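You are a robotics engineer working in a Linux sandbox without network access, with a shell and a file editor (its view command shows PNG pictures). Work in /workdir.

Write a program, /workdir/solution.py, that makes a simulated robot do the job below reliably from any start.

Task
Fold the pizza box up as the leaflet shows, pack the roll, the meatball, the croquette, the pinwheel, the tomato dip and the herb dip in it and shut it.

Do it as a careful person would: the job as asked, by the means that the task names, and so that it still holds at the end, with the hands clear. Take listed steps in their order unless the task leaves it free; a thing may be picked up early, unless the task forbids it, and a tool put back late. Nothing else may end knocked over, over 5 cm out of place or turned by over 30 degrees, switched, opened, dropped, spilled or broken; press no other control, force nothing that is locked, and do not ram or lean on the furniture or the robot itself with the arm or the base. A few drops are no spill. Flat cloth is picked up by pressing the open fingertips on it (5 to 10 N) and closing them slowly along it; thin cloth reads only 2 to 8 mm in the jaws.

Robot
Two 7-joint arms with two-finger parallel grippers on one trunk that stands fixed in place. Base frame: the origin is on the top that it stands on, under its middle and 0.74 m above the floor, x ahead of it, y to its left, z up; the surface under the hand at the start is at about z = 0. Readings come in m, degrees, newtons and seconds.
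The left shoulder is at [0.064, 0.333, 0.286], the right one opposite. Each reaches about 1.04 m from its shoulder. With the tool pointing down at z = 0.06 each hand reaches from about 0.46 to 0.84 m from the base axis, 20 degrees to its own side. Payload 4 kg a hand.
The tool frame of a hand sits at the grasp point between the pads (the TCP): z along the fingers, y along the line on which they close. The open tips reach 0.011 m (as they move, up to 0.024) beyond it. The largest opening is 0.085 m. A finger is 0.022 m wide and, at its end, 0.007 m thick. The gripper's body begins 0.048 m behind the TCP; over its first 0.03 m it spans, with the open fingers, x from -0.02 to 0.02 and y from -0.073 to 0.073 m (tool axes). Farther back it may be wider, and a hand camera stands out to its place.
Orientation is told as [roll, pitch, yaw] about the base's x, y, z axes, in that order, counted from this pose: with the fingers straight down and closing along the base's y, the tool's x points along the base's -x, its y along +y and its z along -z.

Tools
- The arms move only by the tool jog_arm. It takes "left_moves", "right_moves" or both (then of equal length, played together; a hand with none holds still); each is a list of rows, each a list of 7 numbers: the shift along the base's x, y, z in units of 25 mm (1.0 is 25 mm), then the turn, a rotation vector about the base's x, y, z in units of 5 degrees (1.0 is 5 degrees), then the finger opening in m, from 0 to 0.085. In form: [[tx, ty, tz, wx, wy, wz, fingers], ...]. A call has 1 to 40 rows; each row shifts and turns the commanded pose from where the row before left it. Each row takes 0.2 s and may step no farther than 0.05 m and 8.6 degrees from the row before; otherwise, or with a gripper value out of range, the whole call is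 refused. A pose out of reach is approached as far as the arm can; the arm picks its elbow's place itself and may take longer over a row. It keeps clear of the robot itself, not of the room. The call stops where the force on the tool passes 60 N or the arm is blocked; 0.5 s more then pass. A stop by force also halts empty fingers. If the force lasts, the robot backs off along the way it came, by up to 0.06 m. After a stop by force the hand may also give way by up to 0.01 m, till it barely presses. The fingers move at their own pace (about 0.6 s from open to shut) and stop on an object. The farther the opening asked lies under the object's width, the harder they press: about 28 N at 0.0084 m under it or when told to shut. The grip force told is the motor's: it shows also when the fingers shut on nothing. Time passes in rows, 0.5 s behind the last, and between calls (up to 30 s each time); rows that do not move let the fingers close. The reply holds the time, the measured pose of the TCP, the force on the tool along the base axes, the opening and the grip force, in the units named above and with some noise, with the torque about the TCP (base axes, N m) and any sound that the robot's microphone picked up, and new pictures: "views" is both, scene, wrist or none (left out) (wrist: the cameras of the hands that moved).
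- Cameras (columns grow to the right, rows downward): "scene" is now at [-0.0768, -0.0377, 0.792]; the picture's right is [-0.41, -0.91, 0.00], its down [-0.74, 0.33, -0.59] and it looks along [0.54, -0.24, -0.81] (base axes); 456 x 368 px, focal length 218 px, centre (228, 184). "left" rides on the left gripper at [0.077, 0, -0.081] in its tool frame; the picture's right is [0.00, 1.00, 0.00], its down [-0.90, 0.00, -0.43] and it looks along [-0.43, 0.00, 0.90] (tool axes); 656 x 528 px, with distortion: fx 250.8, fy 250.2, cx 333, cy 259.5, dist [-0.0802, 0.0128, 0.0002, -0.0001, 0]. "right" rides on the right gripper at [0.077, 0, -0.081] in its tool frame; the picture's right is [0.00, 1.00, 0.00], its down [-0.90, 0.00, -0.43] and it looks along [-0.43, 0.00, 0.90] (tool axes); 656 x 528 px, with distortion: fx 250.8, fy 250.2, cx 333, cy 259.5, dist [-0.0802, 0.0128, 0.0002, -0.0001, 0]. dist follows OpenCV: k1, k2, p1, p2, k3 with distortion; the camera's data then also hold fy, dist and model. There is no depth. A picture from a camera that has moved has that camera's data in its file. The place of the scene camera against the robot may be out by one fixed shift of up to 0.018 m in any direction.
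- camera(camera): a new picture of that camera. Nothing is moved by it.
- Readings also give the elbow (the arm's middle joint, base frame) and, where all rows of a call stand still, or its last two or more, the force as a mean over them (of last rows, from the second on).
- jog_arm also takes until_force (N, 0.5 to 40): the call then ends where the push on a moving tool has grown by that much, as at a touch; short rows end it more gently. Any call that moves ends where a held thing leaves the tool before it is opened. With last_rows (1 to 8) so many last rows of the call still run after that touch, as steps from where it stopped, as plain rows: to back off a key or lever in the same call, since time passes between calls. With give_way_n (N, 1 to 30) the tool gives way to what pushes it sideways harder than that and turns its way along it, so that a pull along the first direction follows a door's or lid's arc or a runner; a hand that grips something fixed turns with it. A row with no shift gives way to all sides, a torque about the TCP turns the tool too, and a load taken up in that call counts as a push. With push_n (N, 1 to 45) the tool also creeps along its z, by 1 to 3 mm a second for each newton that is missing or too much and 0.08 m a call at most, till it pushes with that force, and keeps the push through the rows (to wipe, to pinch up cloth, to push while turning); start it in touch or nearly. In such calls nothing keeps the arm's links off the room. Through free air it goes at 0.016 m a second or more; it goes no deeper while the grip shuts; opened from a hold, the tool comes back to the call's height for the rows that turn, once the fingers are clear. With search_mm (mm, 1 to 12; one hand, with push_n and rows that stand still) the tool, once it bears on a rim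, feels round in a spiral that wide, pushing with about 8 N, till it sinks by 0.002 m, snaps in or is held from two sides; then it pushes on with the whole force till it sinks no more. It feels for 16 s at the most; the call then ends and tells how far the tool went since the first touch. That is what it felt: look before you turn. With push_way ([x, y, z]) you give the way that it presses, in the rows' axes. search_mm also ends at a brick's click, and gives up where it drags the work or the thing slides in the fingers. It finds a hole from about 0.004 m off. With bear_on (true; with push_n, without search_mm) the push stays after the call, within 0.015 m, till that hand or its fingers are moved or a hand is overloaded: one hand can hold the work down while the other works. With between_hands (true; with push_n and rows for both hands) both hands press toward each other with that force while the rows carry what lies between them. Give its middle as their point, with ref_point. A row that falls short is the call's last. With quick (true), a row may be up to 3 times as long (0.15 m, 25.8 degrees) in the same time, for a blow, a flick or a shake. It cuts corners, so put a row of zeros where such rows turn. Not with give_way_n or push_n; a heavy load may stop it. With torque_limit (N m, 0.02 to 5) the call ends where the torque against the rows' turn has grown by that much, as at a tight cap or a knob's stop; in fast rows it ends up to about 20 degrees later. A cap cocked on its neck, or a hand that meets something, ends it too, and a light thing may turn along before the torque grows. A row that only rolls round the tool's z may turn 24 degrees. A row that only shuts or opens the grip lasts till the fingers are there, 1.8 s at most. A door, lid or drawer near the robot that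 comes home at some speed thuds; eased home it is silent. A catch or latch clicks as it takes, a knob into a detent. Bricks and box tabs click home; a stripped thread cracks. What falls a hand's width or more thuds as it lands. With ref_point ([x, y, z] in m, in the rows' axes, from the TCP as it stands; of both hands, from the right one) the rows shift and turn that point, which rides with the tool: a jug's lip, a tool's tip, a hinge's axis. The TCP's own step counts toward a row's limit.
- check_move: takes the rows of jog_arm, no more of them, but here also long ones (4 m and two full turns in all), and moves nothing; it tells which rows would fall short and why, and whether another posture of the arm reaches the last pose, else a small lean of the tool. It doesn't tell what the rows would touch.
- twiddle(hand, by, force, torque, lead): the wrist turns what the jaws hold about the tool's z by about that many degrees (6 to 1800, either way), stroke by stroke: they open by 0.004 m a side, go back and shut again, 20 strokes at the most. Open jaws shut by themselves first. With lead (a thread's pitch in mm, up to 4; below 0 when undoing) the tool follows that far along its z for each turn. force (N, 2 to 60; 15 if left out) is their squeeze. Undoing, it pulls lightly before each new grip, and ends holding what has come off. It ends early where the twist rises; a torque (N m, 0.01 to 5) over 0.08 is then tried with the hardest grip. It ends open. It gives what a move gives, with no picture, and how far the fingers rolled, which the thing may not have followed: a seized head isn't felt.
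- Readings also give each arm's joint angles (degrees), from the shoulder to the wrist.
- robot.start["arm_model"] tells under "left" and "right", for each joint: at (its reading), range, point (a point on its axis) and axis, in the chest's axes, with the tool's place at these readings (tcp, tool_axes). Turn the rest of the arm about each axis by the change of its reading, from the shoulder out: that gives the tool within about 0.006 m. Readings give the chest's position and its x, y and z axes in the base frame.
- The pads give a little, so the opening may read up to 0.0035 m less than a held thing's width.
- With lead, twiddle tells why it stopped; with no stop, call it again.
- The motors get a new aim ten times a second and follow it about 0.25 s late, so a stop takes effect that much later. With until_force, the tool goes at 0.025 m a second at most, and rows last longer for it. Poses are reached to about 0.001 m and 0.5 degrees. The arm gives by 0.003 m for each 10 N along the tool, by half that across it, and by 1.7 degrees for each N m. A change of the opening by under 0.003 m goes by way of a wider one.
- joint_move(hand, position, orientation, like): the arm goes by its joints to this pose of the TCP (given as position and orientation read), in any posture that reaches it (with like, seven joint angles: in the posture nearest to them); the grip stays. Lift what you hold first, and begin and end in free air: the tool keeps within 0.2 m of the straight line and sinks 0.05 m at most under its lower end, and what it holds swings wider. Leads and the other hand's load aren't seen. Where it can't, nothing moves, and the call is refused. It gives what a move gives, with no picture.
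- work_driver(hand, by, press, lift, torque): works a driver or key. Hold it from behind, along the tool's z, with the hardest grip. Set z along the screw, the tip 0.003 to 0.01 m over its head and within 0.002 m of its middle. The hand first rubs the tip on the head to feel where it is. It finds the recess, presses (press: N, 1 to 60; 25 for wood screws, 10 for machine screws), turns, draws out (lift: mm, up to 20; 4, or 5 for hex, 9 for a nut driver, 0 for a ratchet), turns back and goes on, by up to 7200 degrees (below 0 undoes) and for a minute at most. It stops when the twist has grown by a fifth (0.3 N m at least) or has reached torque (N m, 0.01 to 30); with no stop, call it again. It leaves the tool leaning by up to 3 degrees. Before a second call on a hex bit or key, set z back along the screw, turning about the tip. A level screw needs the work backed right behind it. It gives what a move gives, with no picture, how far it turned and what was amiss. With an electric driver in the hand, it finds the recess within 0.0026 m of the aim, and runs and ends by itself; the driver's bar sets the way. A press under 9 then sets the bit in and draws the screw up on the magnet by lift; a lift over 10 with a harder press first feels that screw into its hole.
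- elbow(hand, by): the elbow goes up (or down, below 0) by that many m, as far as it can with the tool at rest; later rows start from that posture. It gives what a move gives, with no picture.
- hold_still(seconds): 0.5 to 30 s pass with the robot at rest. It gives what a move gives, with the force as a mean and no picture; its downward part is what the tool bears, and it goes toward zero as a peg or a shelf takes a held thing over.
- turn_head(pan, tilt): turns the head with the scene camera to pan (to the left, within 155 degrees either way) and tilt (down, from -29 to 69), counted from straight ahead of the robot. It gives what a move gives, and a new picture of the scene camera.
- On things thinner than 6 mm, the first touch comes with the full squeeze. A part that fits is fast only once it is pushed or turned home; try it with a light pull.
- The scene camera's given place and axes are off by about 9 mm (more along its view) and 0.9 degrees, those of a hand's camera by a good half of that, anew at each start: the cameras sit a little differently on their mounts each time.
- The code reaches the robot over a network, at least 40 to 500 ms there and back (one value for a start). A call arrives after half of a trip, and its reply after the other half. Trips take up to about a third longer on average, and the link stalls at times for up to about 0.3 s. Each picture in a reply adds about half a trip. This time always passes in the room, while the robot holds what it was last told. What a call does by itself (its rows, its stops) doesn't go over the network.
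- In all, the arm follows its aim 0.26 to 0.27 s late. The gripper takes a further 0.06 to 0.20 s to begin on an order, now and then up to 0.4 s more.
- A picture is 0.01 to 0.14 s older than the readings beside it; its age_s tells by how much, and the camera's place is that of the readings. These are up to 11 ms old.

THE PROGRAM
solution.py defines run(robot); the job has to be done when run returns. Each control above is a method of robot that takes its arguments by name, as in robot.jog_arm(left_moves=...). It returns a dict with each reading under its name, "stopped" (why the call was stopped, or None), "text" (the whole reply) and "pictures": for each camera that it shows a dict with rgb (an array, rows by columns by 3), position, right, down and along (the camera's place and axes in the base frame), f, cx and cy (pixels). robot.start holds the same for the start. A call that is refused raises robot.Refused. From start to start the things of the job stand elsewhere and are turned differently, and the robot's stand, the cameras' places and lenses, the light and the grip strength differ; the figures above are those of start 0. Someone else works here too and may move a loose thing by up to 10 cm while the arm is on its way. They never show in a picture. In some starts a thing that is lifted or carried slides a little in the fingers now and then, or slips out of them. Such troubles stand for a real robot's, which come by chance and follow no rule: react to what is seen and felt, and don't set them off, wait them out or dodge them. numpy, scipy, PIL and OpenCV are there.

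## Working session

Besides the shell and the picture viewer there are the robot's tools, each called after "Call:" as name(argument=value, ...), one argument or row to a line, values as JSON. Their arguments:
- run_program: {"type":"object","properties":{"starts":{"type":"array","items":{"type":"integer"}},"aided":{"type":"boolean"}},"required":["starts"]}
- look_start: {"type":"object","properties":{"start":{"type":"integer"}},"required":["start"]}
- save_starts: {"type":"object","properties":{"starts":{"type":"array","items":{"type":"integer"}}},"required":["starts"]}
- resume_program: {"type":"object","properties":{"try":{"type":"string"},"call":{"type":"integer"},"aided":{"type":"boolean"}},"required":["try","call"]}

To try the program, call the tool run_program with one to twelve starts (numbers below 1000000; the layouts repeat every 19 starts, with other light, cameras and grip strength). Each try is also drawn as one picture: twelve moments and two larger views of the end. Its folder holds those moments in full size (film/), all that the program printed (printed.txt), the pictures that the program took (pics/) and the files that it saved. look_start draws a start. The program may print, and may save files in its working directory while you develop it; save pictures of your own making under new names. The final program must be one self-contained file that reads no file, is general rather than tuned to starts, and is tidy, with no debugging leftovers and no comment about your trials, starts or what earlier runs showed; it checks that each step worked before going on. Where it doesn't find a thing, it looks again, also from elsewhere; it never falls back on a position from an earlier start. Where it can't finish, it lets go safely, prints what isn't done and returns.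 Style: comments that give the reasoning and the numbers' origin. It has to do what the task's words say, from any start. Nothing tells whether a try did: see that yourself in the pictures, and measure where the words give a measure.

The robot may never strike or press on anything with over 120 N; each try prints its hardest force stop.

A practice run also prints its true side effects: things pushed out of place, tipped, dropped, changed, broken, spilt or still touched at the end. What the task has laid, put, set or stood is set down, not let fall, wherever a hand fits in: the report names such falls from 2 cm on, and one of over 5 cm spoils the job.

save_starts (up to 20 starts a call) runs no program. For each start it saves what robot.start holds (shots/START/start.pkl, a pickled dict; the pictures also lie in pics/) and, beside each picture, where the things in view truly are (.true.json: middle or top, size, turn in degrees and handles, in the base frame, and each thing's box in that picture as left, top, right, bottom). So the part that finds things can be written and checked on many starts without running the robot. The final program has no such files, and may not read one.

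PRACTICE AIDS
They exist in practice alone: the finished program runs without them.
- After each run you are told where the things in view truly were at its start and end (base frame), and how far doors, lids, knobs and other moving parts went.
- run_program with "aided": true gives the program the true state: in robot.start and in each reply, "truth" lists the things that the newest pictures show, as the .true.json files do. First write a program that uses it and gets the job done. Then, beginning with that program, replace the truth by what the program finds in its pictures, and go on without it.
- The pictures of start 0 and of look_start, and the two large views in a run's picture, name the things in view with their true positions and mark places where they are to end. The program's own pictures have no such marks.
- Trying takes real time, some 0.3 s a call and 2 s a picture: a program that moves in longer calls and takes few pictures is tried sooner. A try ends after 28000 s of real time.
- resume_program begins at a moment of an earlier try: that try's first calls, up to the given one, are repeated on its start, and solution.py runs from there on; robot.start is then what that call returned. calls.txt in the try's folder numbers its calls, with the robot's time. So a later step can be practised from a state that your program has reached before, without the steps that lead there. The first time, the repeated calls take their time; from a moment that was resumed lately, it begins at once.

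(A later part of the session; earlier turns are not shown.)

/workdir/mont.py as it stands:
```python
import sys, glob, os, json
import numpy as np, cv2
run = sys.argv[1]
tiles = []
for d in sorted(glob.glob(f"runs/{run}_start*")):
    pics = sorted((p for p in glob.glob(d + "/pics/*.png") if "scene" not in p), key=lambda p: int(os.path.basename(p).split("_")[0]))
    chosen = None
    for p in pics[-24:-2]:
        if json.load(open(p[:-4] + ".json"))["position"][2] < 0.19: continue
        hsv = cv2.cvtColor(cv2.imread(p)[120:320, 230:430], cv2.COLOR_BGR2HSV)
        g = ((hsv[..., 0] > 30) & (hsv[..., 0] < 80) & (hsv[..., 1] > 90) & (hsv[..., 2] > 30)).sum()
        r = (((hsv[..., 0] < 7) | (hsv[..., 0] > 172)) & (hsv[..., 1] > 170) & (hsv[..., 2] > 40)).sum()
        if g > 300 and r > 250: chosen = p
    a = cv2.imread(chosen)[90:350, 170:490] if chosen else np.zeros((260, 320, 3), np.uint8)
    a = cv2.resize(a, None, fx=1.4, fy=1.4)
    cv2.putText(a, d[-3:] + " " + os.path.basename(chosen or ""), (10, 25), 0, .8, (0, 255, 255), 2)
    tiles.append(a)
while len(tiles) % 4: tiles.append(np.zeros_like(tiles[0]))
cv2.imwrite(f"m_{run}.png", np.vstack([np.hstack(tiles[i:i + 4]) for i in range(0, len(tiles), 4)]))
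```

Call:
run_program(
  starts=[316,317,318,319,320,321,322,323],
)

```text
start 316: the program ran to its end; ended at 1040 s after 524 calls; force stops 3, the hardest at 60 N; side effects: none; picture: runs/092_start316/film.png
truly, at the start (base frame, m): pizza box middle [0.216, 0.422, 0.002], turned -86.0 degrees; roll middle [0.143, 0.63, 0.019], turned -59.0 degrees; pizza box inside top [0.218, 0.422, 0.003], turned -86.0 degrees; meatball middle [0.201, 0.673, 0.019], turned -59.0 degrees; croquette middle [0.095, 0.695, 0.017], turned -59.0 degrees; pinwheel middle [0.153, 0.737, 0.014], turned -59.0 degrees; tomato dip middle [0.065, 0.16, 0.015], turned 136.0 degrees; herb dip middle [0.161, 0.19, 0.015], turned 155.0 degrees; baking tray middle [0.148, 0.684, 0.006], turned 36.0 degrees; pin wheel middle [0.28, -0.01, 0.006], turned 145.0 degrees; pin wheel middle [0.28, -0.1, 0.006], turned 134.0 degrees; pin wheel middle [0.19, -0.01, 0.006], turned 123.0 degrees; pizza box left front ear middle [0.11, 0.531, 0.002], turned to 0.0 degrees (shut 90.0, open 0.0); pin wheel middle [0.19, -0.1, 0.006], turned 112.0 degrees; pizza box left side middle [0.208, 0.538, 0.002], turned to 0.0 degrees (shut 90.0, open 0.0); dough docker leaflet middle [0.499, -0.26, 0.133], turned -90.0 degrees
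truly, at the end (base frame, m): pizza box middle [0.403, 0.329, 0.002], turned -169.0 degrees; roll middle [0.143, 0.63, 0.019], turned -59.0 degrees; pizza box inside top [0.404, 0.328, 0.003], turned -169.0 degrees; meatball middle [0.201, 0.673, 0.019], turned -59.0 degrees; croquette middle [0.095, 0.695, 0.017], turned -59.0 degrees; pinwheel middle [0.153, 0.737, 0.014], turned -59.0 degrees; tomato dip middle [0.065, 0.16, 0.015], turned 136.0 degrees; herb dip middle [0.329, -0.169, 0.015], turned 50.0 degrees; pizza box inner wall middle [0.386, 0.416, 0.044], turned to 59.6 degrees (shut 90.0, open 0.0); pizza box wall top middle [0.382, 0.433, 0.032], turned to 51.5 degrees (shut 90.0, open 0.0); pizza box front wall middle [0.385, 0.419, 0.015], turned to 41.9 degrees (shut 90.0, open 0.0); pizza box right front ear middle [0.319, 0.387, 0.021], turned to 88.8 degrees (shut 90.0, open 0.0); pizza box left back ear middle [0.49, 0.272, 0.021], turned to 90.7 degrees (shut 90.0, open 0.0); pizza box left front ear middle [0.459, 0.416, 0.021], turned to 88.8 degrees (shut 90.0, open 0.0); pizza box back wall middle [0.423, 0.235, 0.002], turned to 1.9 degrees (shut 90.0, open 0.0); pizza box right back ear middle [0.346, 0.243, 0.021], turned to 91.0 degrees (shut 90.0, open 0.0)
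truly, parts that move: pizza box left front ear turns from 90 (shut) to 0 (open) degrees: 0 at the start, -77.7 to 172 on the way, 88.8 at the end; pizza box left side turns from 90 (shut) to 0 (open) degrees: 0 at the start, 0 to 160.4 on the way, 90.8 at the end; pizza box back wall turns from 90 (shut) to 0 (open) degrees: -0 at the start, -0.1 to 16.8 on the way, 1.9 at the end; pizza box lid turns from 90 (shut) to 0 (open) degrees: 0 at the start, -0.2 to 0 on the way, -0 at the end; pizza box right back ear turns from 90 (shut) to 0 (open) degrees: 0 at the start, -77.4 to 172 on the way, 91 at the end; pizza box right lid wing turns from 90 (shut) to 0 (open) degrees: 0 at the start, 0 to 0.1 on the way, 0 at the end; pizza box right side turns from 90 (shut) to 0 (open) degrees: 0 at the start, 0 to 160.3 on the way, 90.8 at the end; pizza box left back ear turns from 90 (shut) to 0 (open) degrees: 0 at the start, -77.6 to 171.7 on the way, 90.7 at the end
Trying again: the inner wall did not come up against the front wall
Trying again: a move was stopped: stopped in row 5 (right hand): the force on the tool passed its limit at 60 N (the readings are from after the stop); the commanded pose is now the measured one
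Trying again: a move was stopped: stopped in row 6 (right hand): the force on the tool passed its limit at 60 N (the readings are from after the stop); the commanded pose is now the measured one
Giving up: a move was stopped: stopped in row 8 (right hand): the force on the tool passed its limit at 60 N (the readings are from after the stop); the commanded pose is now the measured one
Not done: roll the front wall over and lock it; start the crease of the left wing; start the crease of the right wing; start the crease of the flap; raise the back wall; fold the flap; fold in the wings; pack the tomato dip; pack the herb dip; pack the roll; pack the meatball; pack the croquette; pack the pinwheel; tuck in the wings; press the lid shut

start 317: the program ran to its end; ended at 1496 s after 784 calls; force stops 0; side effects: none; picture: runs/092_start317/film.png
truly, at the start (base frame, m): pizza box middle [0.336, -0.41, 0.002], turned 98.0 degrees; roll middle [0.154, -0.715, 0.019], turned -112.0 degrees; pizza box inside top [0.334, -0.411, 0.003], turned 98.0 degrees; meatball middle [0.223, -0.736, 0.019], turned -112.0 degrees; croquette middle [0.177, -0.639, 0.017], turned -112.0 degrees; pinwheel middle [0.246, -0.66, 0.014], turned -112.0 degrees; tomato dip middle [0.304, -0.141, 0.015], turned -159.0 degrees; herb dip middle [0.024, -0.138, 0.015], turned 136.0 degrees; pin wheel middle [0.3, 0.06, 0.006], turned -79.0 degrees; pizza box leaflet middle [-0.094, -0.658, 0.133], turned 84.0 degrees; pin wheel middle [0.21, 0.06, 0.006], turned -57.0 degrees; pin wheel middle [0.3, 0.15, 0.006], turned -90.0 degrees; baking tray middle [0.2, -0.688, 0.006], turned -17.0 degrees; pin wheel middle [0.21, 0.15, 0.006], turned -68.0 degrees; pizza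 box right front ear middle [0.416, -0.281, 0.002], turned to 0.0 degrees (shut 90.0, open 0.0); pin wheel middle [0.12, 0.06, 0.006], turned -35.0 degrees
truly, at the end (base frame, m): pizza box inside top [0.364, -0.089, 0.003], turned 133.0 degrees; pizza box wall top middle [0.419, -0.038, 0.042], turned to 87.5 degrees (shut 90.0, open 0.0); pizza box lid middle [0.362, -0.091, 0.038], turned to 92.1 degrees (shut 90.0, open 0.0); pizza box inner wall middle [0.416, -0.04, 0.022], turned to 91.5 degrees (shut 90.0, open 0.0); pizza box front wall middle [0.421, -0.035, 0.022], turned to 89.2 degrees (shut 90.0, open 0.0); pizza box lid flap middle [0.412, -0.044, 0.019], turned to 95.7 degrees (shut 90.0, open 0.0); pizza box left lid wing middle [0.426, -0.157, 0.023], turned to 87.3 degrees (shut 90.0, open 0.0); pizza box right lid wing middle [0.3, -0.021, 0.023], turned to 87.1 degrees (shut 90.0, open 0.0); pizza box left side middle [0.43, -0.158, 0.022], turned to 90.2 degrees (shut 90.0, open 0.0); pizza box right side middle [0.299, -0.016, 0.022], turned to 89.3 degrees (shut 90.0, open 0.0); pizza box back wall middle [0.309, -0.139, 0.022], turned to 90.6 degrees (shut 90.0, open 0.0); pin wheel middle [0.3, 0.06, 0.006], turned -79.0 degrees; pin wheel middle [0.21, 0.06, 0.006], turned -57.0 degrees; pin wheel middle [0.3, 0.15, 0.006], turned -90.0 degrees; pin wheel middle [0.21, 0.15, 0.006], turned -68.0 degrees; pin wheel middle [0.12, 0.06, 0.006], turned -35.0 degrees
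truly, parts that move: pizza box right front ear turns from 90 (shut) to 0 (open) degrees: 0 at the start, -74.6 to 171.8 on the way, 89.5 at the end; pizza box front wall turns from 90 (shut) to 0 (open) degrees: -0 at the start, -0.1 to 91.1 on the way, 89.2 at the end; pizza box back wall turns from 90 (shut) to 0 (open) degrees: -0 at the start, -0.5 to 90.6 on the way, 90.6 at the end; pizza box right side turns from 90 (shut) to 0 (open) degrees: 0 at the start, -0.1 to 159.5 on the way, 89.3 at the end; pizza box wall top turns from 90 (shut) to 0 (open) degrees: -0 at the start, -0 to 99.2 on the way, 87.5 at the end; pizza box left side turns from 90 (shut) to 0 (open) degrees: 0 at the start, 0 to 160.5 on the way, 90.2 at the end; pizza box inner wall turns from 90 (shut) to 0 (open) degrees: -0 at the start, -1.4 to 108 on the way, 91.5 at the end; pizza box right back ear turns from 90 (shut) to 0 (open) degrees: 0 at the start, -74.6 to 172 on the way, 90.1 at the end

start 318: the program ran to its end; ended at 1696 s after 799 calls; force stops 0; side effects: none; picture: runs/092_start318/film.png
truly, at the start (base frame, m): pizza box middle [0.275, 0.352, 0.002], turned -95.0 degrees; roll middle [0.127, 0.751, 0.019], turned 108.0 degrees; pizza box inside top [0.277, 0.352, 0.003], turned -95.0 degrees; meatball middle [0.06, 0.723, 0.019], turned 108.0 degrees; croquette middle [0.157, 0.677, 0.017], turned 108.0 degrees; pinwheel middle [0.091, 0.649, 0.014], turned 108.0 degrees; tomato dip middle [0.079, 0.134, 0.015], turned -36.0 degrees; herb dip middle [0.253, 0.109, 0.015], turned -15.0 degrees; pizza box left back ear middle [0.381, 0.46, 0.002], turned to 0.0 degrees (shut 90.0, open 0.0); pizza box left lid wing middle [0.475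, 0.442, 0.002], turned to 0.0 degrees (shut 90.0, open 0.0); pin wheel middle [0.28, -0.01, 0.006], turned 145.0 degrees; pizza box left side middle [0.286, 0.469, 0.002], turned to 0.0 degrees (shut 90.0, open 0.0); pizza box back wall middle [0.372, 0.344, 0.002], turned to -0.0 degrees (shut 90.0, open 0.0); pizza box lid middle [0.463, 0.336, 0.002], turned to 0.0 degrees (shut 90.0, open 0.0); pizza box leaflet middle [0.415, 0.743, 0.133], turned -71.0 degrees; pizza box right back ear middle [0.361, 0.228, 0.002], turned to 0.0 degrees (shut 90.0, open 0.0)
truly, at the end (base frame, m): pizza box inside top [0.428, 0.188, 0.003], turned 26.0 degrees; pizza box wall top middle [0.461, 0.12, 0.042], turned to 84.6 degrees (shut 90.0, open 0.0); pizza box lid middle [0.427, 0.191, 0.038], turned to 92.2 degrees (shut 90.0, open 0.0); pizza box inner wall middle [0.459, 0.124, 0.023], turned to 94.3 degrees (shut 90.0, open 0.0); pizza box front wall middle [0.463, 0.118, 0.022], turned to 89.3 degrees (shut 90.0, open 0.0); pizza box lid flap middle [0.457, 0.129, 0.019], turned to 97.7 degrees (shut 90.0, open 0.0); pizza box right lid wing middle [0.511, 0.23, 0.023], turned to 87.2 degrees (shut 90.0, open 0.0); pizza box left lid wing middle [0.344, 0.148, 0.023], turned to 87.2 degrees (shut 90.0, open 0.0); pin wheel middle [0.19, -0.01, 0.006], turned 123.0 degrees; pizza box right side middle [0.515, 0.229, 0.022], turned to 89.3 degrees (shut 90.0, open 0.0); pizza box left side middle [0.342, 0.144, 0.022], turned to 89.3 degrees (shut 90.0, open 0.0); pizza box back wall middle [0.395, 0.255, 0.022], turned to 90.6 degrees (shut 90.0, open 0.0); pin wheel middle [0.1, -0.01, 0.006], turned 101.0 degrees; pizza box left back ear middle [0.33, 0.219, 0.022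], turned to 90.0 degrees (shut 90.0, open 0.0); pin wheel middle [0.28, -0.01, 0.006], turned 145.0 degrees; pin wheel middle [0.19, -0.1, 0.006], turned 112.0 degrees
truly, parts that move: pizza box left back ear turns from 90 (shut) to 0 (open) degrees: 0 at the start, -75.6 to 172 on the way, 90 at the end; pizza box left lid wing turns from 90 (shut) to 0 (open) degrees: 0 at the start, 0 to 98.3 on the way, 87.2 at the end; pizza box left side turns from 90 (shut) to 0 (open) degrees: 0 at the start, -0.1 to 159.9 on the way, 89.3 at the end; pizza box back wall turns from 90 (shut) to 0 (open) degrees: -0 at the start, -0.2 to 90.7 on the way, 90.6 at the end; pizza box lid turns from 90 (shut) to 0 (open) degrees: 0 at the start, -0.1 to 92.2 on the way, 92.2 at the end; pizza box right back ear turns from 90 (shut) to 0 (open) degrees: 0 at the start, -74.9 to 170.5 on the way, 90.4 at the end; pizza box right lid wing turns from 90 (shut) to 0 (open) degrees: 0 at the start, 0 to 98.5 on the way, 87.2 at the end; pizza box right side turns from 90 (shut) to 0 (open) degrees: 0 at the start, 0 to 159.6 on the way, 89.3 at the end

start 319: the program ran to its end; ended at 1720 s after 786 calls; force stops 0; side effects: none; picture: runs/092_start319/film.png
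truly, at the start (base frame, m): pizza box middle [0.23, -0.211, 0.002], turned 74.0 degrees; roll middle [0.228, -0.501, 0.019], turned 177.0 degrees; pizza box inside top [0.229, -0.211, 0.003], turned 74.0 degrees; meatball middle [0.23, -0.573, 0.019], turned 177.0 degrees; croquette middle [0.308, -0.498, 0.017], turned 177.0 degrees; pinwheel middle [0.31, -0.57, 0.014], turned 177.0 degrees; tomato dip middle [0.17, 0.015, 0.015], turned -39.0 degrees; herb dip middle [0.327, -0.024, 0.015], turned -41.0 degrees; pizza box right front ear middle [0.356, -0.126, 0.002], turned to 0.0 degrees (shut 90.0, open 0.0); pizza box right side middle [0.262, -0.099, 0.002], turned to 0.0 degrees (shut 90.0, open 0.0); pin wheel middle [0.3, 0.11, 0.006], turned -79.0 degrees; pizza box front wall middle [0.323, -0.238, 0.002], turned to -0.0 degrees (shut 90.0, open 0.0); pizza box wall top middle [0.346, -0.244, 0.002], turned to -0.0 degrees (shut 90.0, open 0.0); pizza box right back ear middle [0.169, -0.073, 0.002], turned to 0.0 degrees (shut 90.0, open 0.0); baking tray middle [0.269, -0.536, 0.006], turned -88.0 degrees; pizza box inner wall middle [0.368, -0.25, 0.002], turned to 0.0 degrees (shut 90.0, open 0.0)
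truly, at the end (base frame, m): pizza box inside top [0.352, -0.021, 0.003], turned -177.0 degrees; pizza box wall top middle [0.348, 0.054, 0.041], turned to 94.8 degrees (shut 90.0, open 0.0); pizza box lid middle [0.353, -0.024, 0.038], turned to 92.2 degrees (shut 90.0, open 0.0); pizza box inner wall middle [0.348, 0.05, 0.021], turned to 84.1 degrees (shut 90.0, open 0.0); pizza box front wall middle [0.348, 0.058, 0.022], turned to 89.3 degrees (shut 90.0, open 0.0); pizza box right lid wing middle [0.26, -0.027, 0.023], turned to 87.2 degrees (shut 90.0, open 0.0); pizza box left lid wing middle [0.445, -0.016, 0.023], turned to 87.3 degrees (shut 90.0, open 0.0); pizza box right side middle [0.256, -0.025, 0.022], turned to 89.7 degrees (shut 90.0, open 0.0); pizza box left side middle [0.449, -0.013, 0.022], turned to 90.1 degrees (shut 90.0, open 0.0); pin wheel middle [0.3, 0.11, 0.006], turned -79.0 degrees; pizza box back wall middle [0.357, -0.095, 0.022], turned to 90.6 degrees (shut 90.0, open 0.0); pin wheel middle [0.21, 0.11, 0.006], turned -57.0 degrees; pin wheel middle [0.3, 0.2, 0.006], turned -90.0 degrees; pin wheel middle [0.21, 0.2, 0.006], turned -68.0 degrees; pin wheel middle [0.12, 0.11, 0.006], turned -35.0 degrees; wheel spacer middle [0.325, 0.29, 0.005], turned -90.0 degrees
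truly, parts that move: pizza box right front ear turns from 90 (shut) to 0 (open) degrees: 0 at the start, -76.2 to 172 on the way, 89.5 at the end; pizza box right side turns from 90 (shut) to 0 (open) degrees: 0 at the start, -0.1 to 160 on the way, 89.7 at the end; pizza box front wall turns from 90 (shut) to 0 (open) degrees: -0 at the start, -0.1 to 90.9 on the way, 89.3 at the end; pizza box wall top turns from 90 (shut) to 0 (open) degrees: -0 at the start, -0 to 98.8 on the way, 94.8 at the end; pizza box right back ear turns from 90 (shut) to 0 (open) degrees: 0 at the start, -76.2 to 171.9 on the way, 90.8 at the end; pizza box inner wall turns from 90 (shut) to 0 (open) degrees: 0 at the start, -1.4 to 108 on the way, 84.1 at the end; pizza box left front ear turns from 90 (shut) to 0 (open) degrees: 0 at the start, -78.5 to 172 on the way, 89.5 at the end; pizza box left side turns from 90 (shut) to 0 (open) degrees: 0 at the start, 0 to 160.7 on the way, 90.1 at the end

start 320: the program ran to its end; ended at 1812 s after 882 calls; force stops 0; side effects: none; picture: runs/092_start320/film.png
truly, at the start (base frame, m): pizza box middle [0.23, 0.364, 0.002], turned -92.0 degrees; roll middle [0.124, 0.723, 0.019], turned 132.0 degrees; pizza box inside top [0.232, 0.363, 0.003], turned -92.0 degrees; meatball middle [0.075, 0.671, 0.019], turned 132.0 degrees; croquette middle [0.183, 0.669, 0.017], turned 132.0 degrees; pinwheel middle [0.134, 0.616, 0.014], turned 132.0 degrees; tomato dip middle [0.089, 0.146, 0.015], turned -128.0 degrees; herb dip middle [0.365, 0.163, 0.015], turned -24.0 degrees; baking tray middle [0.129, 0.67, 0.006], turned -133.0 degrees; pin wheel middle [0.28, -0.01, 0.006], turned 145.0 degrees; pin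 wheel middle [0.28, -0.1, 0.006], turned 134.0 degrees; pin wheel middle [0.19, -0.01, 0.006], turned 123.0 degrees; pizza box right back ear middle [0.322, 0.244, 0.002], turned to 0.0 degrees (shut 90.0, open 0.0); pizza box right lid wing middle [0.417, 0.25, 0.002], turned to 0.0 degrees (shut 90.0, open 0.0); pizza box left front ear middle [0.136, 0.483, 0.002], turned to 0.0 degrees (shut 90.0, open 0.0); pin wheel middle [0.19, -0.1, 0.006], turned 112.0 degrees
truly, at the end (base frame, m): pizza box inside top [0.464, 0.176, 0.003], turned 52.0 degrees; pizza box wall top middle [0.524, 0.13, 0.042], turned to 83.8 degrees (shut 90.0, open 0.0); pizza box lid middle [0.462, 0.178, 0.038], turned to 92.1 degrees (shut 90.0, open 0.0); pizza box inner wall middle [0.521, 0.133, 0.023], turned to 95.1 degrees (shut 90.0, open 0.0); pizza box front wall middle [0.526, 0.128, 0.022], turned to 89.3 degrees (shut 90.0, open 0.0); pizza box left lid wing middle [0.407, 0.104, 0.023], turned to 87.2 degrees (shut 90.0, open 0.0); pizza box right lid wing middle [0.52, 0.25, 0.023], turned to 87.2 degrees (shut 90.0, open 0.0); pizza box left side middle [0.406, 0.099, 0.022], turned to 89.7 degrees (shut 90.0, open 0.0); pizza box right side middle [0.525, 0.252, 0.022], turned to 89.7 degrees (shut 90.0, open 0.0); pizza box back wall middle [0.405, 0.222, 0.022], turned to 90.6 degrees (shut 90.0, open 0.0); pin wheel middle [0.28, -0.01, 0.006], turned 145.0 degrees; pizza box leaflet middle [0.416, 0.749, 0.133], turned -109.0 degrees; pin wheel middle [0.28, -0.1, 0.006], turned 134.0 degrees; pin wheel middle [0.19, -0.01, 0.006], turned 123.0 degrees; dough docker leaflet middle [0.499, -0.26, 0.133], turned -90.0 degrees; pin wheel middle [0.19, -0.1, 0.006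], turned 112.0 degrees
truly, parts that move: pizza box right back ear turns from 90 (shut) to 0 (open) degrees: 0 at the start, -75 to 171.3 on the way, 90.3 at the end; pizza box right lid wing turns from 90 (shut) to 0 (open) degrees: 0 at the start, 0 to 102.7 on the way, 87.2 at the end; pizza box left front ear turns from 90 (shut) to 0 (open) degrees: 0 at the start, -75.6 to 171.8 on the way, 89.5 at the end; pizza box left back ear turns from 90 (shut) to 0 (open) degrees: 0 at the start, -75.5 to 172 on the way, 88.4 at the end; pizza box back wall turns from 90 (shut) to 0 (open) degrees: -0 at the start, -0.3 to 90.6 on the way, 90.6 at the end; pizza box left lid wing turns from 90 (shut) to 0 (open) degrees: 0 at the start, 0 to 99.8 on the way, 87.2 at the end; pizza box lid turns from 90 (shut) to 0 (open) degrees: 0 at the start, -0.2 to 92.1 on the way, 92.1 at the end; pizza box left side turns from 90 (shut) to 0 (open) degrees: 0 at the start, -0.1 to 159.8 on the way, 89.7 at the end
Trying again: the herb dip is not between the fingers
Trying again: a move was stopped: stopped in row 35 (left hand): the held thing left the tool; the commanded pose is now the measured one

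start 321: the program ran to its end; ended at 1542 s after 787 calls; force stops 0; side effects: none; picture: runs/092_start321/film.png
truly, at the start (base frame, m): pizza box middle [0.24, -0.305, 0.002], turned 121.0 degrees; roll middle [0.349, -0.678, 0.019], turned -20.0 degrees; pizza box inside top [0.239, -0.306, 0.003], turned 121.0 degrees; meatball middle [0.367, -0.609, 0.019], turned -20.0 degrees; croquette middle [0.271, -0.658, 0.017], turned -20.0 degrees; pinwheel middle [0.29, -0.588, 0.014], turned -20.0 degrees; tomato dip middle [0.362, -0.007, 0.015], turned 10.0 degrees; herb dip middle [0.12, -0.059, 0.015], turned 151.0 degrees; baking tray middle [0.319, -0.633, 0.006], turned 75.0 degrees; pin wheel middle [0.3, 0.11, 0.006], turned -79.0 degrees; pizza box right front ear middle [0.265, -0.155, 0.002], turned to 0.0 degrees (shut 90.0, open 0.0); pizza box leaflet middle [-0.071, -0.66, 0.133], turned 105.0 degrees; pin wheel middle [0.21, 0.11, 0.006], turned -57.0 degrees; pizza box inner wall middle [0.363, -0.232, 0.002], turned to 0.0 degrees (shut 90.0, open 0.0); pin wheel middle [0.3, 0.2, 0.006], turned -90.0 degrees; pizza box wall top middle [0.343, -0.243, 0.002], turned to -0.0 degrees (shut 90.0, open 0.0)
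truly, at the end (base frame, m): pizza box inside top [0.32, -0.03, 0.003], turned 176.0 degrees; pizza box wall top middle [0.325, 0.045, 0.042], turned to 85.5 degrees (shut 90.0, open 0.0); pizza box lid middle [0.32, -0.033, 0.038], turned to 92.2 degrees (shut 90.0, open 0.0); pizza box inner wall middle [0.325, 0.041, 0.022], turned to 93.4 degrees (shut 90.0, open 0.0); pizza box front wall middle [0.325, 0.048, 0.022], turned to 89.3 degrees (shut 90.0, open 0.0); pizza box lid flap middle [0.324, 0.035, 0.019], turned to 97.1 degrees (shut 90.0, open 0.0); pizza box right lid wing middle [0.227, -0.025, 0.023], turned to 87.2 degrees (shut 90.0, open 0.0); pizza box left lid wing middle [0.412, -0.037, 0.023], turned to 87.3 degrees (shut 90.0, open 0.0); pizza box right side middle [0.224, -0.022, 0.022], turned to 89.5 degrees (shut 90.0, open 0.0); pizza box left side middle [0.416, -0.035, 0.022], turned to 90.1 degrees (shut 90.0, open 0.0); pin wheel middle [0.3, 0.11, 0.006], turned -79.0 degrees; pizza box back wall middle [0.315, -0.105, 0.022], turned to 90.6 degrees (shut 90.0, open 0.0); pin wheel middle [0.21, 0.11, 0.006], turned -57.0 degrees; pin wheel middle [0.3, 0.2, 0.006], turned -90.0 degrees; pin wheel middle [0.21, 0.2, 0.006], turned -68.0 degrees; pin wheel middle [0.12, 0.11, 0.006], turned -35.0 degrees
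truly, parts that move: pizza box right front ear turns from 90 (shut) to 0 (open) degrees: 0 at the start, -76.8 to 170.9 on the way, 89.5 at the end; pizza box inner wall turns from 90 (shut) to 0 (open) degrees: 0 at the start, -1.4 to 109.3 on the way, 93.4 at the end; pizza box wall top turns from 90 (shut) to 0 (open) degrees: -0 at the start, -0 to 98.9 on the way, 85.5 at the end; pizza box left side turns from 90 (shut) to 0 (open) degrees: 0 at the start, 0 to 161 on the way, 90.1 at the end; pizza box left front ear turns from 90 (shut) to 0 (open) degrees: 0 at the start, -78.9 to 171.5 on the way, 89.5 at the end; pizza box left back ear turns from 90 (shut) to 0 (open) degrees: 0 at the start, -78.9 to 172 on the way, 90 at the end; pizza box front wall turns from 90 (shut) to 0 (open) degrees: -0 at the start, -0.1 to 90.7 on the way, 89.3 at the end; pizza box back wall turns from 90 (shut) to 0 (open) degrees: -0 at the start, -0.5 to 90.6 on the way, 90.6 at the end
Trying again: the herb dip is not between the fingers

start 322: the program ran to its end; ended at 1605 s after 778 calls; force stops 0; side effects: none; picture: runs/092_start322/film.png
truly, at the start (base frame, m): pizza box middle [0.215, -0.147, 0.002], turned -71.0 degrees; roll middle [0.181, 0.205, 0.019], turned -102.0 degrees; pizza box inside top [0.217, -0.146, 0.003], turned -71.0 degrees; meatball middle [0.252, 0.197, 0.019], turned -102.0 degrees; croquette middle [0.19, 0.285, 0.017], turned -102.0 degrees; pinwheel middle [0.261, 0.276, 0.014], turned -102.0 degrees; tomato dip middle [0.295, -0.363, 0.015], turned 159.0 degrees; herb dip middle [0.192, -0.42, 0.015], turned 108.0 degrees; pizza box leaflet middle [0.467, 0.262, 0.133], turned -80.0 degrees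; pizza box left lid wing middle [0.361, 0.017, 0.002], turned to 0.0 degrees (shut 90.0, open 0.0); pizza box right lid wing middle [0.431, -0.186, 0.002], turned to 0.0 degrees (shut 90.0, open 0.0); pizza box right back ear middle [0.344, -0.225, 0.002], turned to 0.0 degrees (shut 90.0, open 0.0); pizza box lid flap middle [0.476, -0.057, 0.002], turned to 0.0 degrees (shut 90.0, open 0.0); pizza box lid middle [0.393, -0.085, 0.002], turned to 0.0 degrees (shut 90.0, open 0.0); pizza box left back ear middle [0.268, -0.005, 0.002], turned to 0.0 degrees (shut 90.0, open 0.0); pizza box right side middle [0.253, -0.257, 0.002], turned to 0.0 degrees (shut 90.0, open 0.0)
truly, at the end (base frame, m): pizza box inside top [0.36, -0.057, 0.003], turned 179.0 degrees; pizza box wall top middle [0.361, 0.018, 0.041], turned to 91.9 degrees (shut 90.0, open 0.0); pizza box lid middle [0.36, -0.06, 0.038], turned to 92.1 degrees (shut 90.0, open 0.0); pizza box inner wall middle [0.361, 0.015, 0.022], turned to 87.1 degrees (shut 90.0, open 0.0); pizza box front wall middle [0.361, 0.022, 0.022], turned to 89.3 degrees (shut 90.0, open 0.0); pizza box lid flap middle [0.361, 0.009, 0.019], turned to 95.1 degrees (shut 90.0, open 0.0); pizza box left lid wing middle [0.452, -0.06, 0.023], turned to 87.2 degrees (shut 90.0, open 0.0); pizza box right lid wing middle [0.267, -0.056, 0.023], turned to 87.3 degrees (shut 90.0, open 0.0); pizza box left side middle [0.456, -0.057, 0.022], turned to 89.9 degrees (shut 90.0, open 0.0); pizza box right side middle [0.263, -0.053, 0.022], turned to 90.0 degrees (shut 90.0, open 0.0); pizza box back wall middle [0.358, -0.132, 0.022], turned to 90.6 degrees (shut 90.0, open 0.0); pizza box leaflet middle [0.467, 0.262, 0.133], turned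 -80.0 degrees; baking tray middle [0.221, 0.241, 0.006], turned -7.0 degrees
truly, parts that move: pizza box left lid wing turns from 90 (shut) to 0 (open) degrees: 0 at the start, 0 to 93.5 on the way, 87.2 at the end; pizza box right lid wing turns from 90 (shut) to 0 (open) degrees: 0 at the start, 0 to 98.5 on the way, 87.3 at the end; pizza box right back ear turns from 90 (shut) to 0 (open) degrees: 0 at the start, -75.8 to 172 on the way, 91.3 at the end; pizza box lid flap turns from 90 (shut) to 0 (open) degrees: 0 at the start, 0 to 172 on the way, 95.1 at the end; pizza box lid turns from 90 (shut) to 0 (open) degrees: 0 at the start, -0.3 to 92.1 on the way, 92.1 at the end; pizza box left back ear turns from 90 (shut) to 0 (open) degrees: 0 at the start, -78.1 to 169.9 on the way, 90.1 at the end; pizza box right side turns from 90 (shut) to 0 (open) degrees: 0 at the start, 0 to 159.9 on the way, 90 at the end; pizza box back wall turns from 90 (shut) to 0 (open) degrees: -0 at the start, -0.5 to 90.7 on the way, 90.6 at the end

start 323: the program ran to its end; ended at 1656 s after 812 calls; force stops 0; side effects: none; picture: runs/092_start323/film.png
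truly, at the start (base frame, m): pizza box middle [0.235, -0.25, 0.002], turned 81.0 degrees; roll middle [0.266, -0.54, 0.019], turned 39.0 degrees; pizza box inside top [0.233, -0.25, 0.003], turned 81.0 degrees; meatball middle [0.216, -0.488, 0.019], turned 39.0 degrees; croquette middle [0.208, -0.596, 0.017], turned 39.0 degrees; pinwheel middle [0.158, -0.544, 0.014], turned 39.0 degrees; tomato dip middle [0.379, -0.023, 0.015], turned 41.0 degrees; herb dip middle [0.228, -0.03, 0.015], turned -113.0 degrees; pizza box right front ear middle [0.35, -0.15, 0.002], turned to 0.0 degrees (shut 90.0, open 0.0); pin wheel middle [0.3, 0.11, 0.006], turned -79.0 degrees; pizza box right side middle [0.253, -0.135, 0.002], turned to 0.0 degrees (shut 90.0, open 0.0); pin wheel middle [0.21, 0.11, 0.006], turned -57.0 degrees; pizza box leaflet middle [-0.082, -0.623, 0.133], turned 100.0 degrees; baking tray middle [0.212, -0.542, 0.006], turned 134.0 degrees; pin wheel middle [0.3, 0.2, 0.006], turned -90.0 degrees; pizza box right back ear middle [0.158, -0.121, 0.002], turned to 0.0 degrees (shut 90.0, open 0.0)
truly, at the end (base frame, m): pizza box inside top [0.361, -0.038, 0.003], turned 165.0 degrees; pizza box wall top middle [0.38, 0.035, 0.041], turned to 94.9 degrees (shut 90.0, open 0.0); pizza box lid middle [0.36, -0.041, 0.038], turned to 92.2 degrees (shut 90.0, open 0.0); pizza box inner wall middle [0.379, 0.031, 0.021], turned to 84.0 degrees (shut 90.0, open 0.0); pizza box front wall middle [0.381, 0.038, 0.022], turned to 89.3 degrees (shut 90.0, open 0.0); pizza box lid flap middle [0.377, 0.025, 0.019], turned to 97.6 degrees (shut 90.0, open 0.0); pizza box left lid wing middle [0.45, -0.063, 0.023], turned to 87.2 degrees (shut 90.0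, open 0.0); pizza box right lid wing middle [0.271, -0.015, 0.023], turned to 87.3 degrees (shut 90.0, open 0.0); pizza box left side middle [0.454, -0.061, 0.022], turned to 89.7 degrees (shut 90.0, open 0.0); pizza box right side middle [0.268, -0.012, 0.022], turned to 90.4 degrees (shut 90.0, open 0.0); pizza box back wall middle [0.341, -0.11, 0.022], turned to 90.6 degrees (shut 90.0, open 0.0); pin wheel middle [0.3, 0.11, 0.006], turned -79.0 degrees; pin wheel middle [0.21, 0.11, 0.006], turned -57.0 degrees; pin wheel middle [0.3, 0.2, 0.006], turned -90.0 degrees; pin wheel middle [0.21, 0.2, 0.006], turned -68.0 degrees; pin wheel middle [0.12, 0.11, 0.006], turned -35.0 degrees
truly, parts that move: pizza box right front ear turns from 90 (shut) to 0 (open) degrees: 0 at the start, -78.1 to 172 on the way, 89.5 at the end; pizza box right side turns from 90 (shut) to 0 (open) degrees: 0 at the start, -0.1 to 160.5 on the way, 90.4 at the end; pizza box right back ear turns from 90 (shut) to 0 (open) degrees: 0 at the start, -78.1 to 170.9 on the way, 89.8 at the end; pizza box left front ear turns from 90 (shut) to 0 (open) degrees: 0 at the start, -76.3 to 171.1 on the way, 89.5 at the end; pizza box left side turns from 90 (shut) to 0 (open) degrees: 0 at the start, 0 to 160.1 on the way, 89.7 at the end; pizza box wall top turns from 90 (shut) to 0 (open) degrees: -0 at the start, -0 to 98.9 on the way, 94.9 at the end; pizza box inner wall turns from 90 (shut) to 0 (open) degrees: 0 at the start, -1.5 to 108.3 on the way, 84 at the end; pizza box front wall turns from 90 (shut) to 0 (open) degrees: -0 at the start, -0.1 to 90.7 on the way, 89.3 at the end
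```

```bash
cd /workdir && md5sum solution.py final_v3.py && python mont.py 092 && ls runs/092_start316 | head && cat runs/092_start316/printed.txt | tail -40
```

```text
53f802b9009be0e0e962d42fe12d2a70  solution.py
53f802b9009be0e0e962d42fe12d2a70  final_v3.py
calls.txt
film
film.png
pics
printed.txt
solution.py
Trying again: the inner wall did not come up against the front wall
Trying again: a move was stopped: stopped in row 5 (right hand): the force on the tool passed its limit at 60 N (the readings are from after the stop); the commanded pose is now the measured one
Trying again: a move was stopped: stopped in row 6 (right hand): the force on the tool passed its limit at 60 N (the readings are from after the stop); the commanded pose is now the measured one
Giving up: a move was stopped: stopped in row 8 (right hand): the force on the tool passed its limit at 60 N (the readings are from after the stop); the commanded pose is now the measured one
Not done: roll the front wall over and lock it; start the crease of the left wing; start the crease of the right wing; start the crease of the flap; raise the back wall; fold the flap; fold in the wings; pack the tomato dip; pack the herb dip; pack the roll; pack the meatball; pack the croquette; pack the pinwheel; tuck in the wings; press the lid shut
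```

View /workdir/m_092.png

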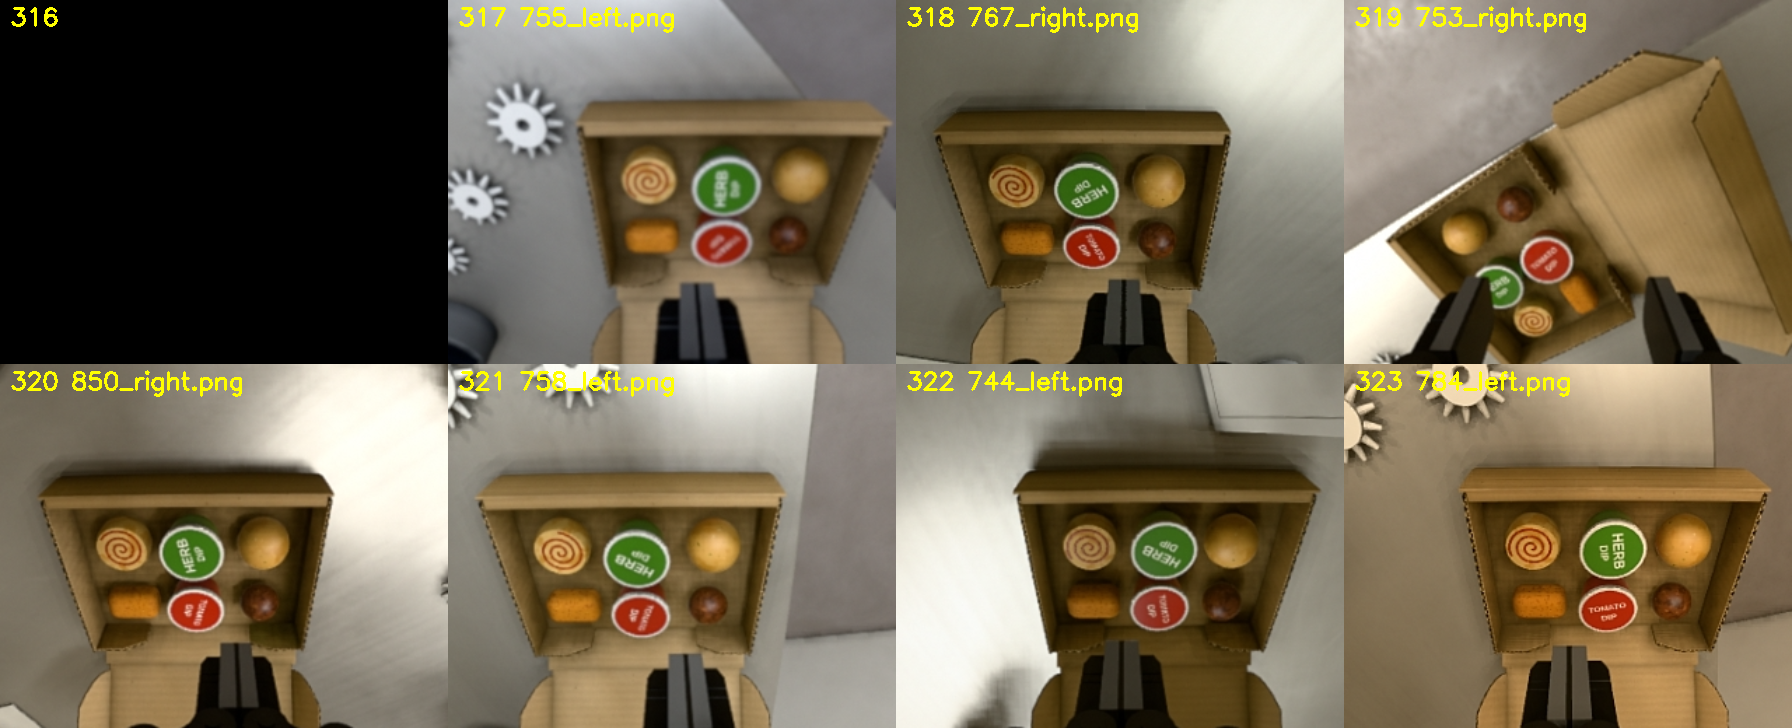

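```bash
cd /workdir && grep -n "inner wall did not come" -B75 -A45 src/j_job.py
```

```text
96-        arms = self.arms
97-        hand, poses = self.push_up(step, 39.5)
98-        low, depth = poses[-1].tip[2], 0
99-        while arms.measured(hand).tip[2] > low + 1 and arms.force(hand)[2] < 30 and depth < 16:
100-            depth += np.clip(arms.measured(hand).tip[2] - low, 1.5, 4)
101-            arms.trace(hand, [shifted(poses[-1], -depth * Z)], rest=3)
102-        arms.trace(hand, poses[-2:-7:-1], pace=9, rest=0)
103-        self.finish(step, hand, **{step.subject: 75})
104-
105-    def loosen(self, step):
106-        hand, poses = self.push_up(step, 32)
107-        self.arms.trace(hand, [raised(poses[0], 20)], pace=9, rest=0)
108-        self.finish(step, hand, **{step.subject: 12})
109-
110-    def fold_ear(self, step):
111-        hand, route, _ = self.begin(step)
112-        side = PANELS[step.subject].parent
113-        if self.box.folds[side] < 60:
114-            self.done = [name for name in self.done if side not in name]
115-            raise Failed("the %s has sunk" % side)
116-        stroke, back = map(self.placed, route.legs)
117-        self.arms.move(hand, stroke[0])
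118-        self.arms.trace(hand, stroke, pace=9)
119-        self.arms.trace(hand, back, pace=9, rest=0)
120-        self.finish(step, hand, **{step.subject: 68})
121-
122-    def straighten(self, step):
123-        """Folding the ears pulls the sides open, and the front wall won't roll over unless they are upright."""
124-        hand, route, _ = self.begin(step)
125-        self.arms.move(hand, *self.placed(route.legs[0]))
126-        self.finish(step, hand, **{step.subject: 78})
127-
128-    def raise_front(self, step):
129-        hand, route, _ = self.begin(step)
130-        if 2 * self.box.folds["front wall"] + self.box.folds["wall top"] + self.box.folds["inner wall"] < 16:
131-            # Under 8.5 N the fingers slip. Over 12.7 N the strip buckles at its last crease, which then takes
132-            # more than its share of the roll, so that the tabs end too high to lock.
133-            self.prise(hand, route, 63.5, 10.3, 60)
134-        self.approach(hand, self.box.pose(*route.legs[1][0]))
135-        self.look({"front wall": 7, "wall top": 6, "inner wall": 1})
136-        poses = self.placed(route.legs[1])
137-        self.arms.move(hand, poses[0])
138-        self.arms.trace(hand, poses + poses[:3:-1], pace=8)
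139-        self.finish(step, hand, **{"front wall": 8})
140-
141-    def lock_front(self, step):
142-        arms = self.arms
143-        hand, route, _ = self.begin(step)
144-
145-        def jaws(*points):
146-            return self.placed([hook(route.crease, route.camera, out, z, 0, w) for out, z, w in points])
147-
148-        if self.box.folds["wall top"] + self.box.folds["inner wall"] < 120:
149-            roll = self.placed(route.legs[0])
150-            arms.move(hand, roll[0])
151-            arms.creep(hand, roll[1:])
152-        arms.move(hand, self.box.pose(*route.legs[1][0]), rest=2)
153-        self.look({"front wall": 47, "wall top": 56, "inner wall": 30})
154-        clicks = arms.clicks
155-        arms.creep(hand, self.placed(route.legs[1][1:]))
156-        for z in range(10, -3, -3):
157-            arms.creep(hand, jaws((2, z, 24)))
158-            if arms.measured(hand).tip[2] < 12:
159-                break
160-        arms.creep(hand, jaws((2, 10, 17), (1, 12, 10)))
161-        # Both walls with an ear between them measure 9.5. While the tabs stick on the floor, the jaws rise a little.
162-        for z in np.arange(14, 30, 2):
163-            arms.creep(hand, jaws((-3, z, 0)))
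164-            if arms.measured(hand).w < 11:
165-                break
166-        squeezed, z = arms.measured(hand).w < 11, arms.measured(hand).tip[2] - 7
167-        # They open while they push down, so that the tabs stay over their slots. A press from above clicks them home.
168-        arms.creep(hand, jaws((-3, z + 4, 0), (-3, z, 0), (-.5, z, 5), (1, z, 8.2), (11, z, 28)))
169-        arms.move(hand, *jaws((11, 62, 28), (-4, 62, 0)), rest=3)
170-        if not squeezed:
171:            raise Failed("the inner wall did not come up against the front wall")
172-        self.press(hand, jaws((-4, 43, 0))[0], 18)
173-        self.finish(step, hand, **({} if arms.clicks >= clicks + 2 else {"front wall": 83}))
174-        self.fixed = FRONT_LOCKED
175-
176-    def raise_back(self, step):
177-        arms = self.arms
178-        hand, route, _ = self.begin(step, 30)
179-        take, swing = map(self.placed, route.legs)
180-        arms.move(hand, *take)
181-        if arms.grip(hand, 0) < 1.5:
182-            raise Failed("the fingers missed the flap")
183-        try:
184-            arms.trace(hand, swing, pace=6)
185-        finally:
186-            self.unhook(hand, 60, 45)
187-        self.finish(step, hand, **{"back wall": 25})
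188-
189-    def unhook(self, hand, opening, back):
190-        """Draw a hand off the lid along its fingers, also after a mishap: any other way it would drag the box."""
191-        arms = self.arms
192-        arms.grip(hand, opening)
193-        arms.move(hand, shifted(arms.told[hand], -back * arms.told[hand].R[:, 2]))
194-
195-    def fold_flap(self, step):
196-        arms = self.arms
197-        hand, route, _ = self.begin(step, 30)
198-        tip_over, squeeze = map(self.placed, route.legs)
199-        arms.move(hand, tip_over[1])
200-        try:
201-            arms.trace(hand, tip_over[2:] + squeeze, pace=6, rest=5)
202-            layers = arms.measured(hand).w / CARD
203-        finally:
204-            self.unhook(hand, 75, 60)
205-        self.finish(step, hand)
206-        if not 1.4 < layers < 3.2:
207-            raise Failed("the jaws did not fold the flap flat")
208-
209-    def fold_wings(self, step):
210-        hand, route, (other,) = self.take_up(step)
211-        legs = {hand: route.legs[0], OTHER[hand]: other}
212-        for hand in HANDS:
213-            self.rise(hand)
214-        for hand, leg in legs.items():
215-            self.approach(hand, self.box.pose(*leg[0]))
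216-            self.holder = hand
```

```bash
cd /workdir && ls runs/092_start316/pics | grep png | tr '\n' ' '; echo; wc -l runs/092_start316/calls.txt; sed -n 1,3p runs/092_start316/calls.txt | cut -c1-300
```

```text
000_left.png 000_right.png 000_scene.png 005_scene.png 006_left.png 009_left.png 011_left.png 014_left.png 017_left.png 020_right.png 023_right.png 025_right.png 028_right.png 031_right.png 034_scene.png 037_left.png 040_left.png 046_left.png 065_left.png 066_right.png 067_scene.png 075_left.png 076_right.png 077_scene.png 079_left.png 080_right.png 081_scene.png 089_left.png 090_right.png 091_scene.png 093_left.png 094_right.png 095_scene.png 103_left.png 104_right.png 106_scene.png 111_left.png 112_right.png 113_scene.png 122_left.png 123_right.png 124_scene.png 138_left.png 139_right.png 140_scene.png 147_left.png 148_right.png 150_scene.png 157_left.png 158_right.png 159_scene.png 165_left.png 166_right.png 167_scene.png 181_left.png 182_right.png 183_scene.png 190_left.png 191_right.png 192_scene.png 196_left.png 197_right.png 198_scene.png 203_left.png 204_right.png 205_scene.png 210_left.png 211_right.png 212_scene.png 218_left.png 219_right.png 220_scene.png 226_left.png 227_right.png 228_scene.png 231_left.png 232_right.png 233_scene.png 239_left.png 240_right.png 241_scene.png 246_left.png 247_right.png 248_scene.png 254_left.png 255_right.png 256_scene.png 263_left.png 264_right.png 265_scene.png 270_left.png 271_right.png 272_scene.png 276_left.png 277_right.png 278_scene.png 284_left.png 285_right.png 286_scene.png 291_left.png 292_right.png 293_scene.png 297_left.png 298_right.png 299_scene.png 306_left.png 307_right.png 308_scene.png 311_left.png 312_right.png 313_scene.png 320_left.png 321_right.png 322_scene.png 328_left.png 329_right.png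 330_scene.png 333_left.png 334_right.png 335_scene.png 341_left.png 342_right.png 343_scene.png 350_left.png 351_right.png 352_scene.png 383_left.png 384_right.png 385_scene.png 389_left.png 390_right.png 391_scene.png 396_left.png 397_right.png 398_scene.png 415_left.png 416_right.png 417_scene.png 450_left.png 451_right.png 452_scene.png 455_left.png 456_right.png 457_scene.png 465_left.png 466_right.png 467_scene.png 485_left.png 486_right.png 487_scene.png 490_left.png 491_right.png 492_scene.png 499_left.png 500_right.png 501_scene.png 519_left.png 520_right.png 521_scene.png 524_left.png 525_right.png 526_scene.png 532_left.png 533_right.png 534_scene.png 
524 runs/092_start316/calls.txt
1 3.8 s jog_arm
2 14.2 s joint_move
3 17.9 s joint_move
```

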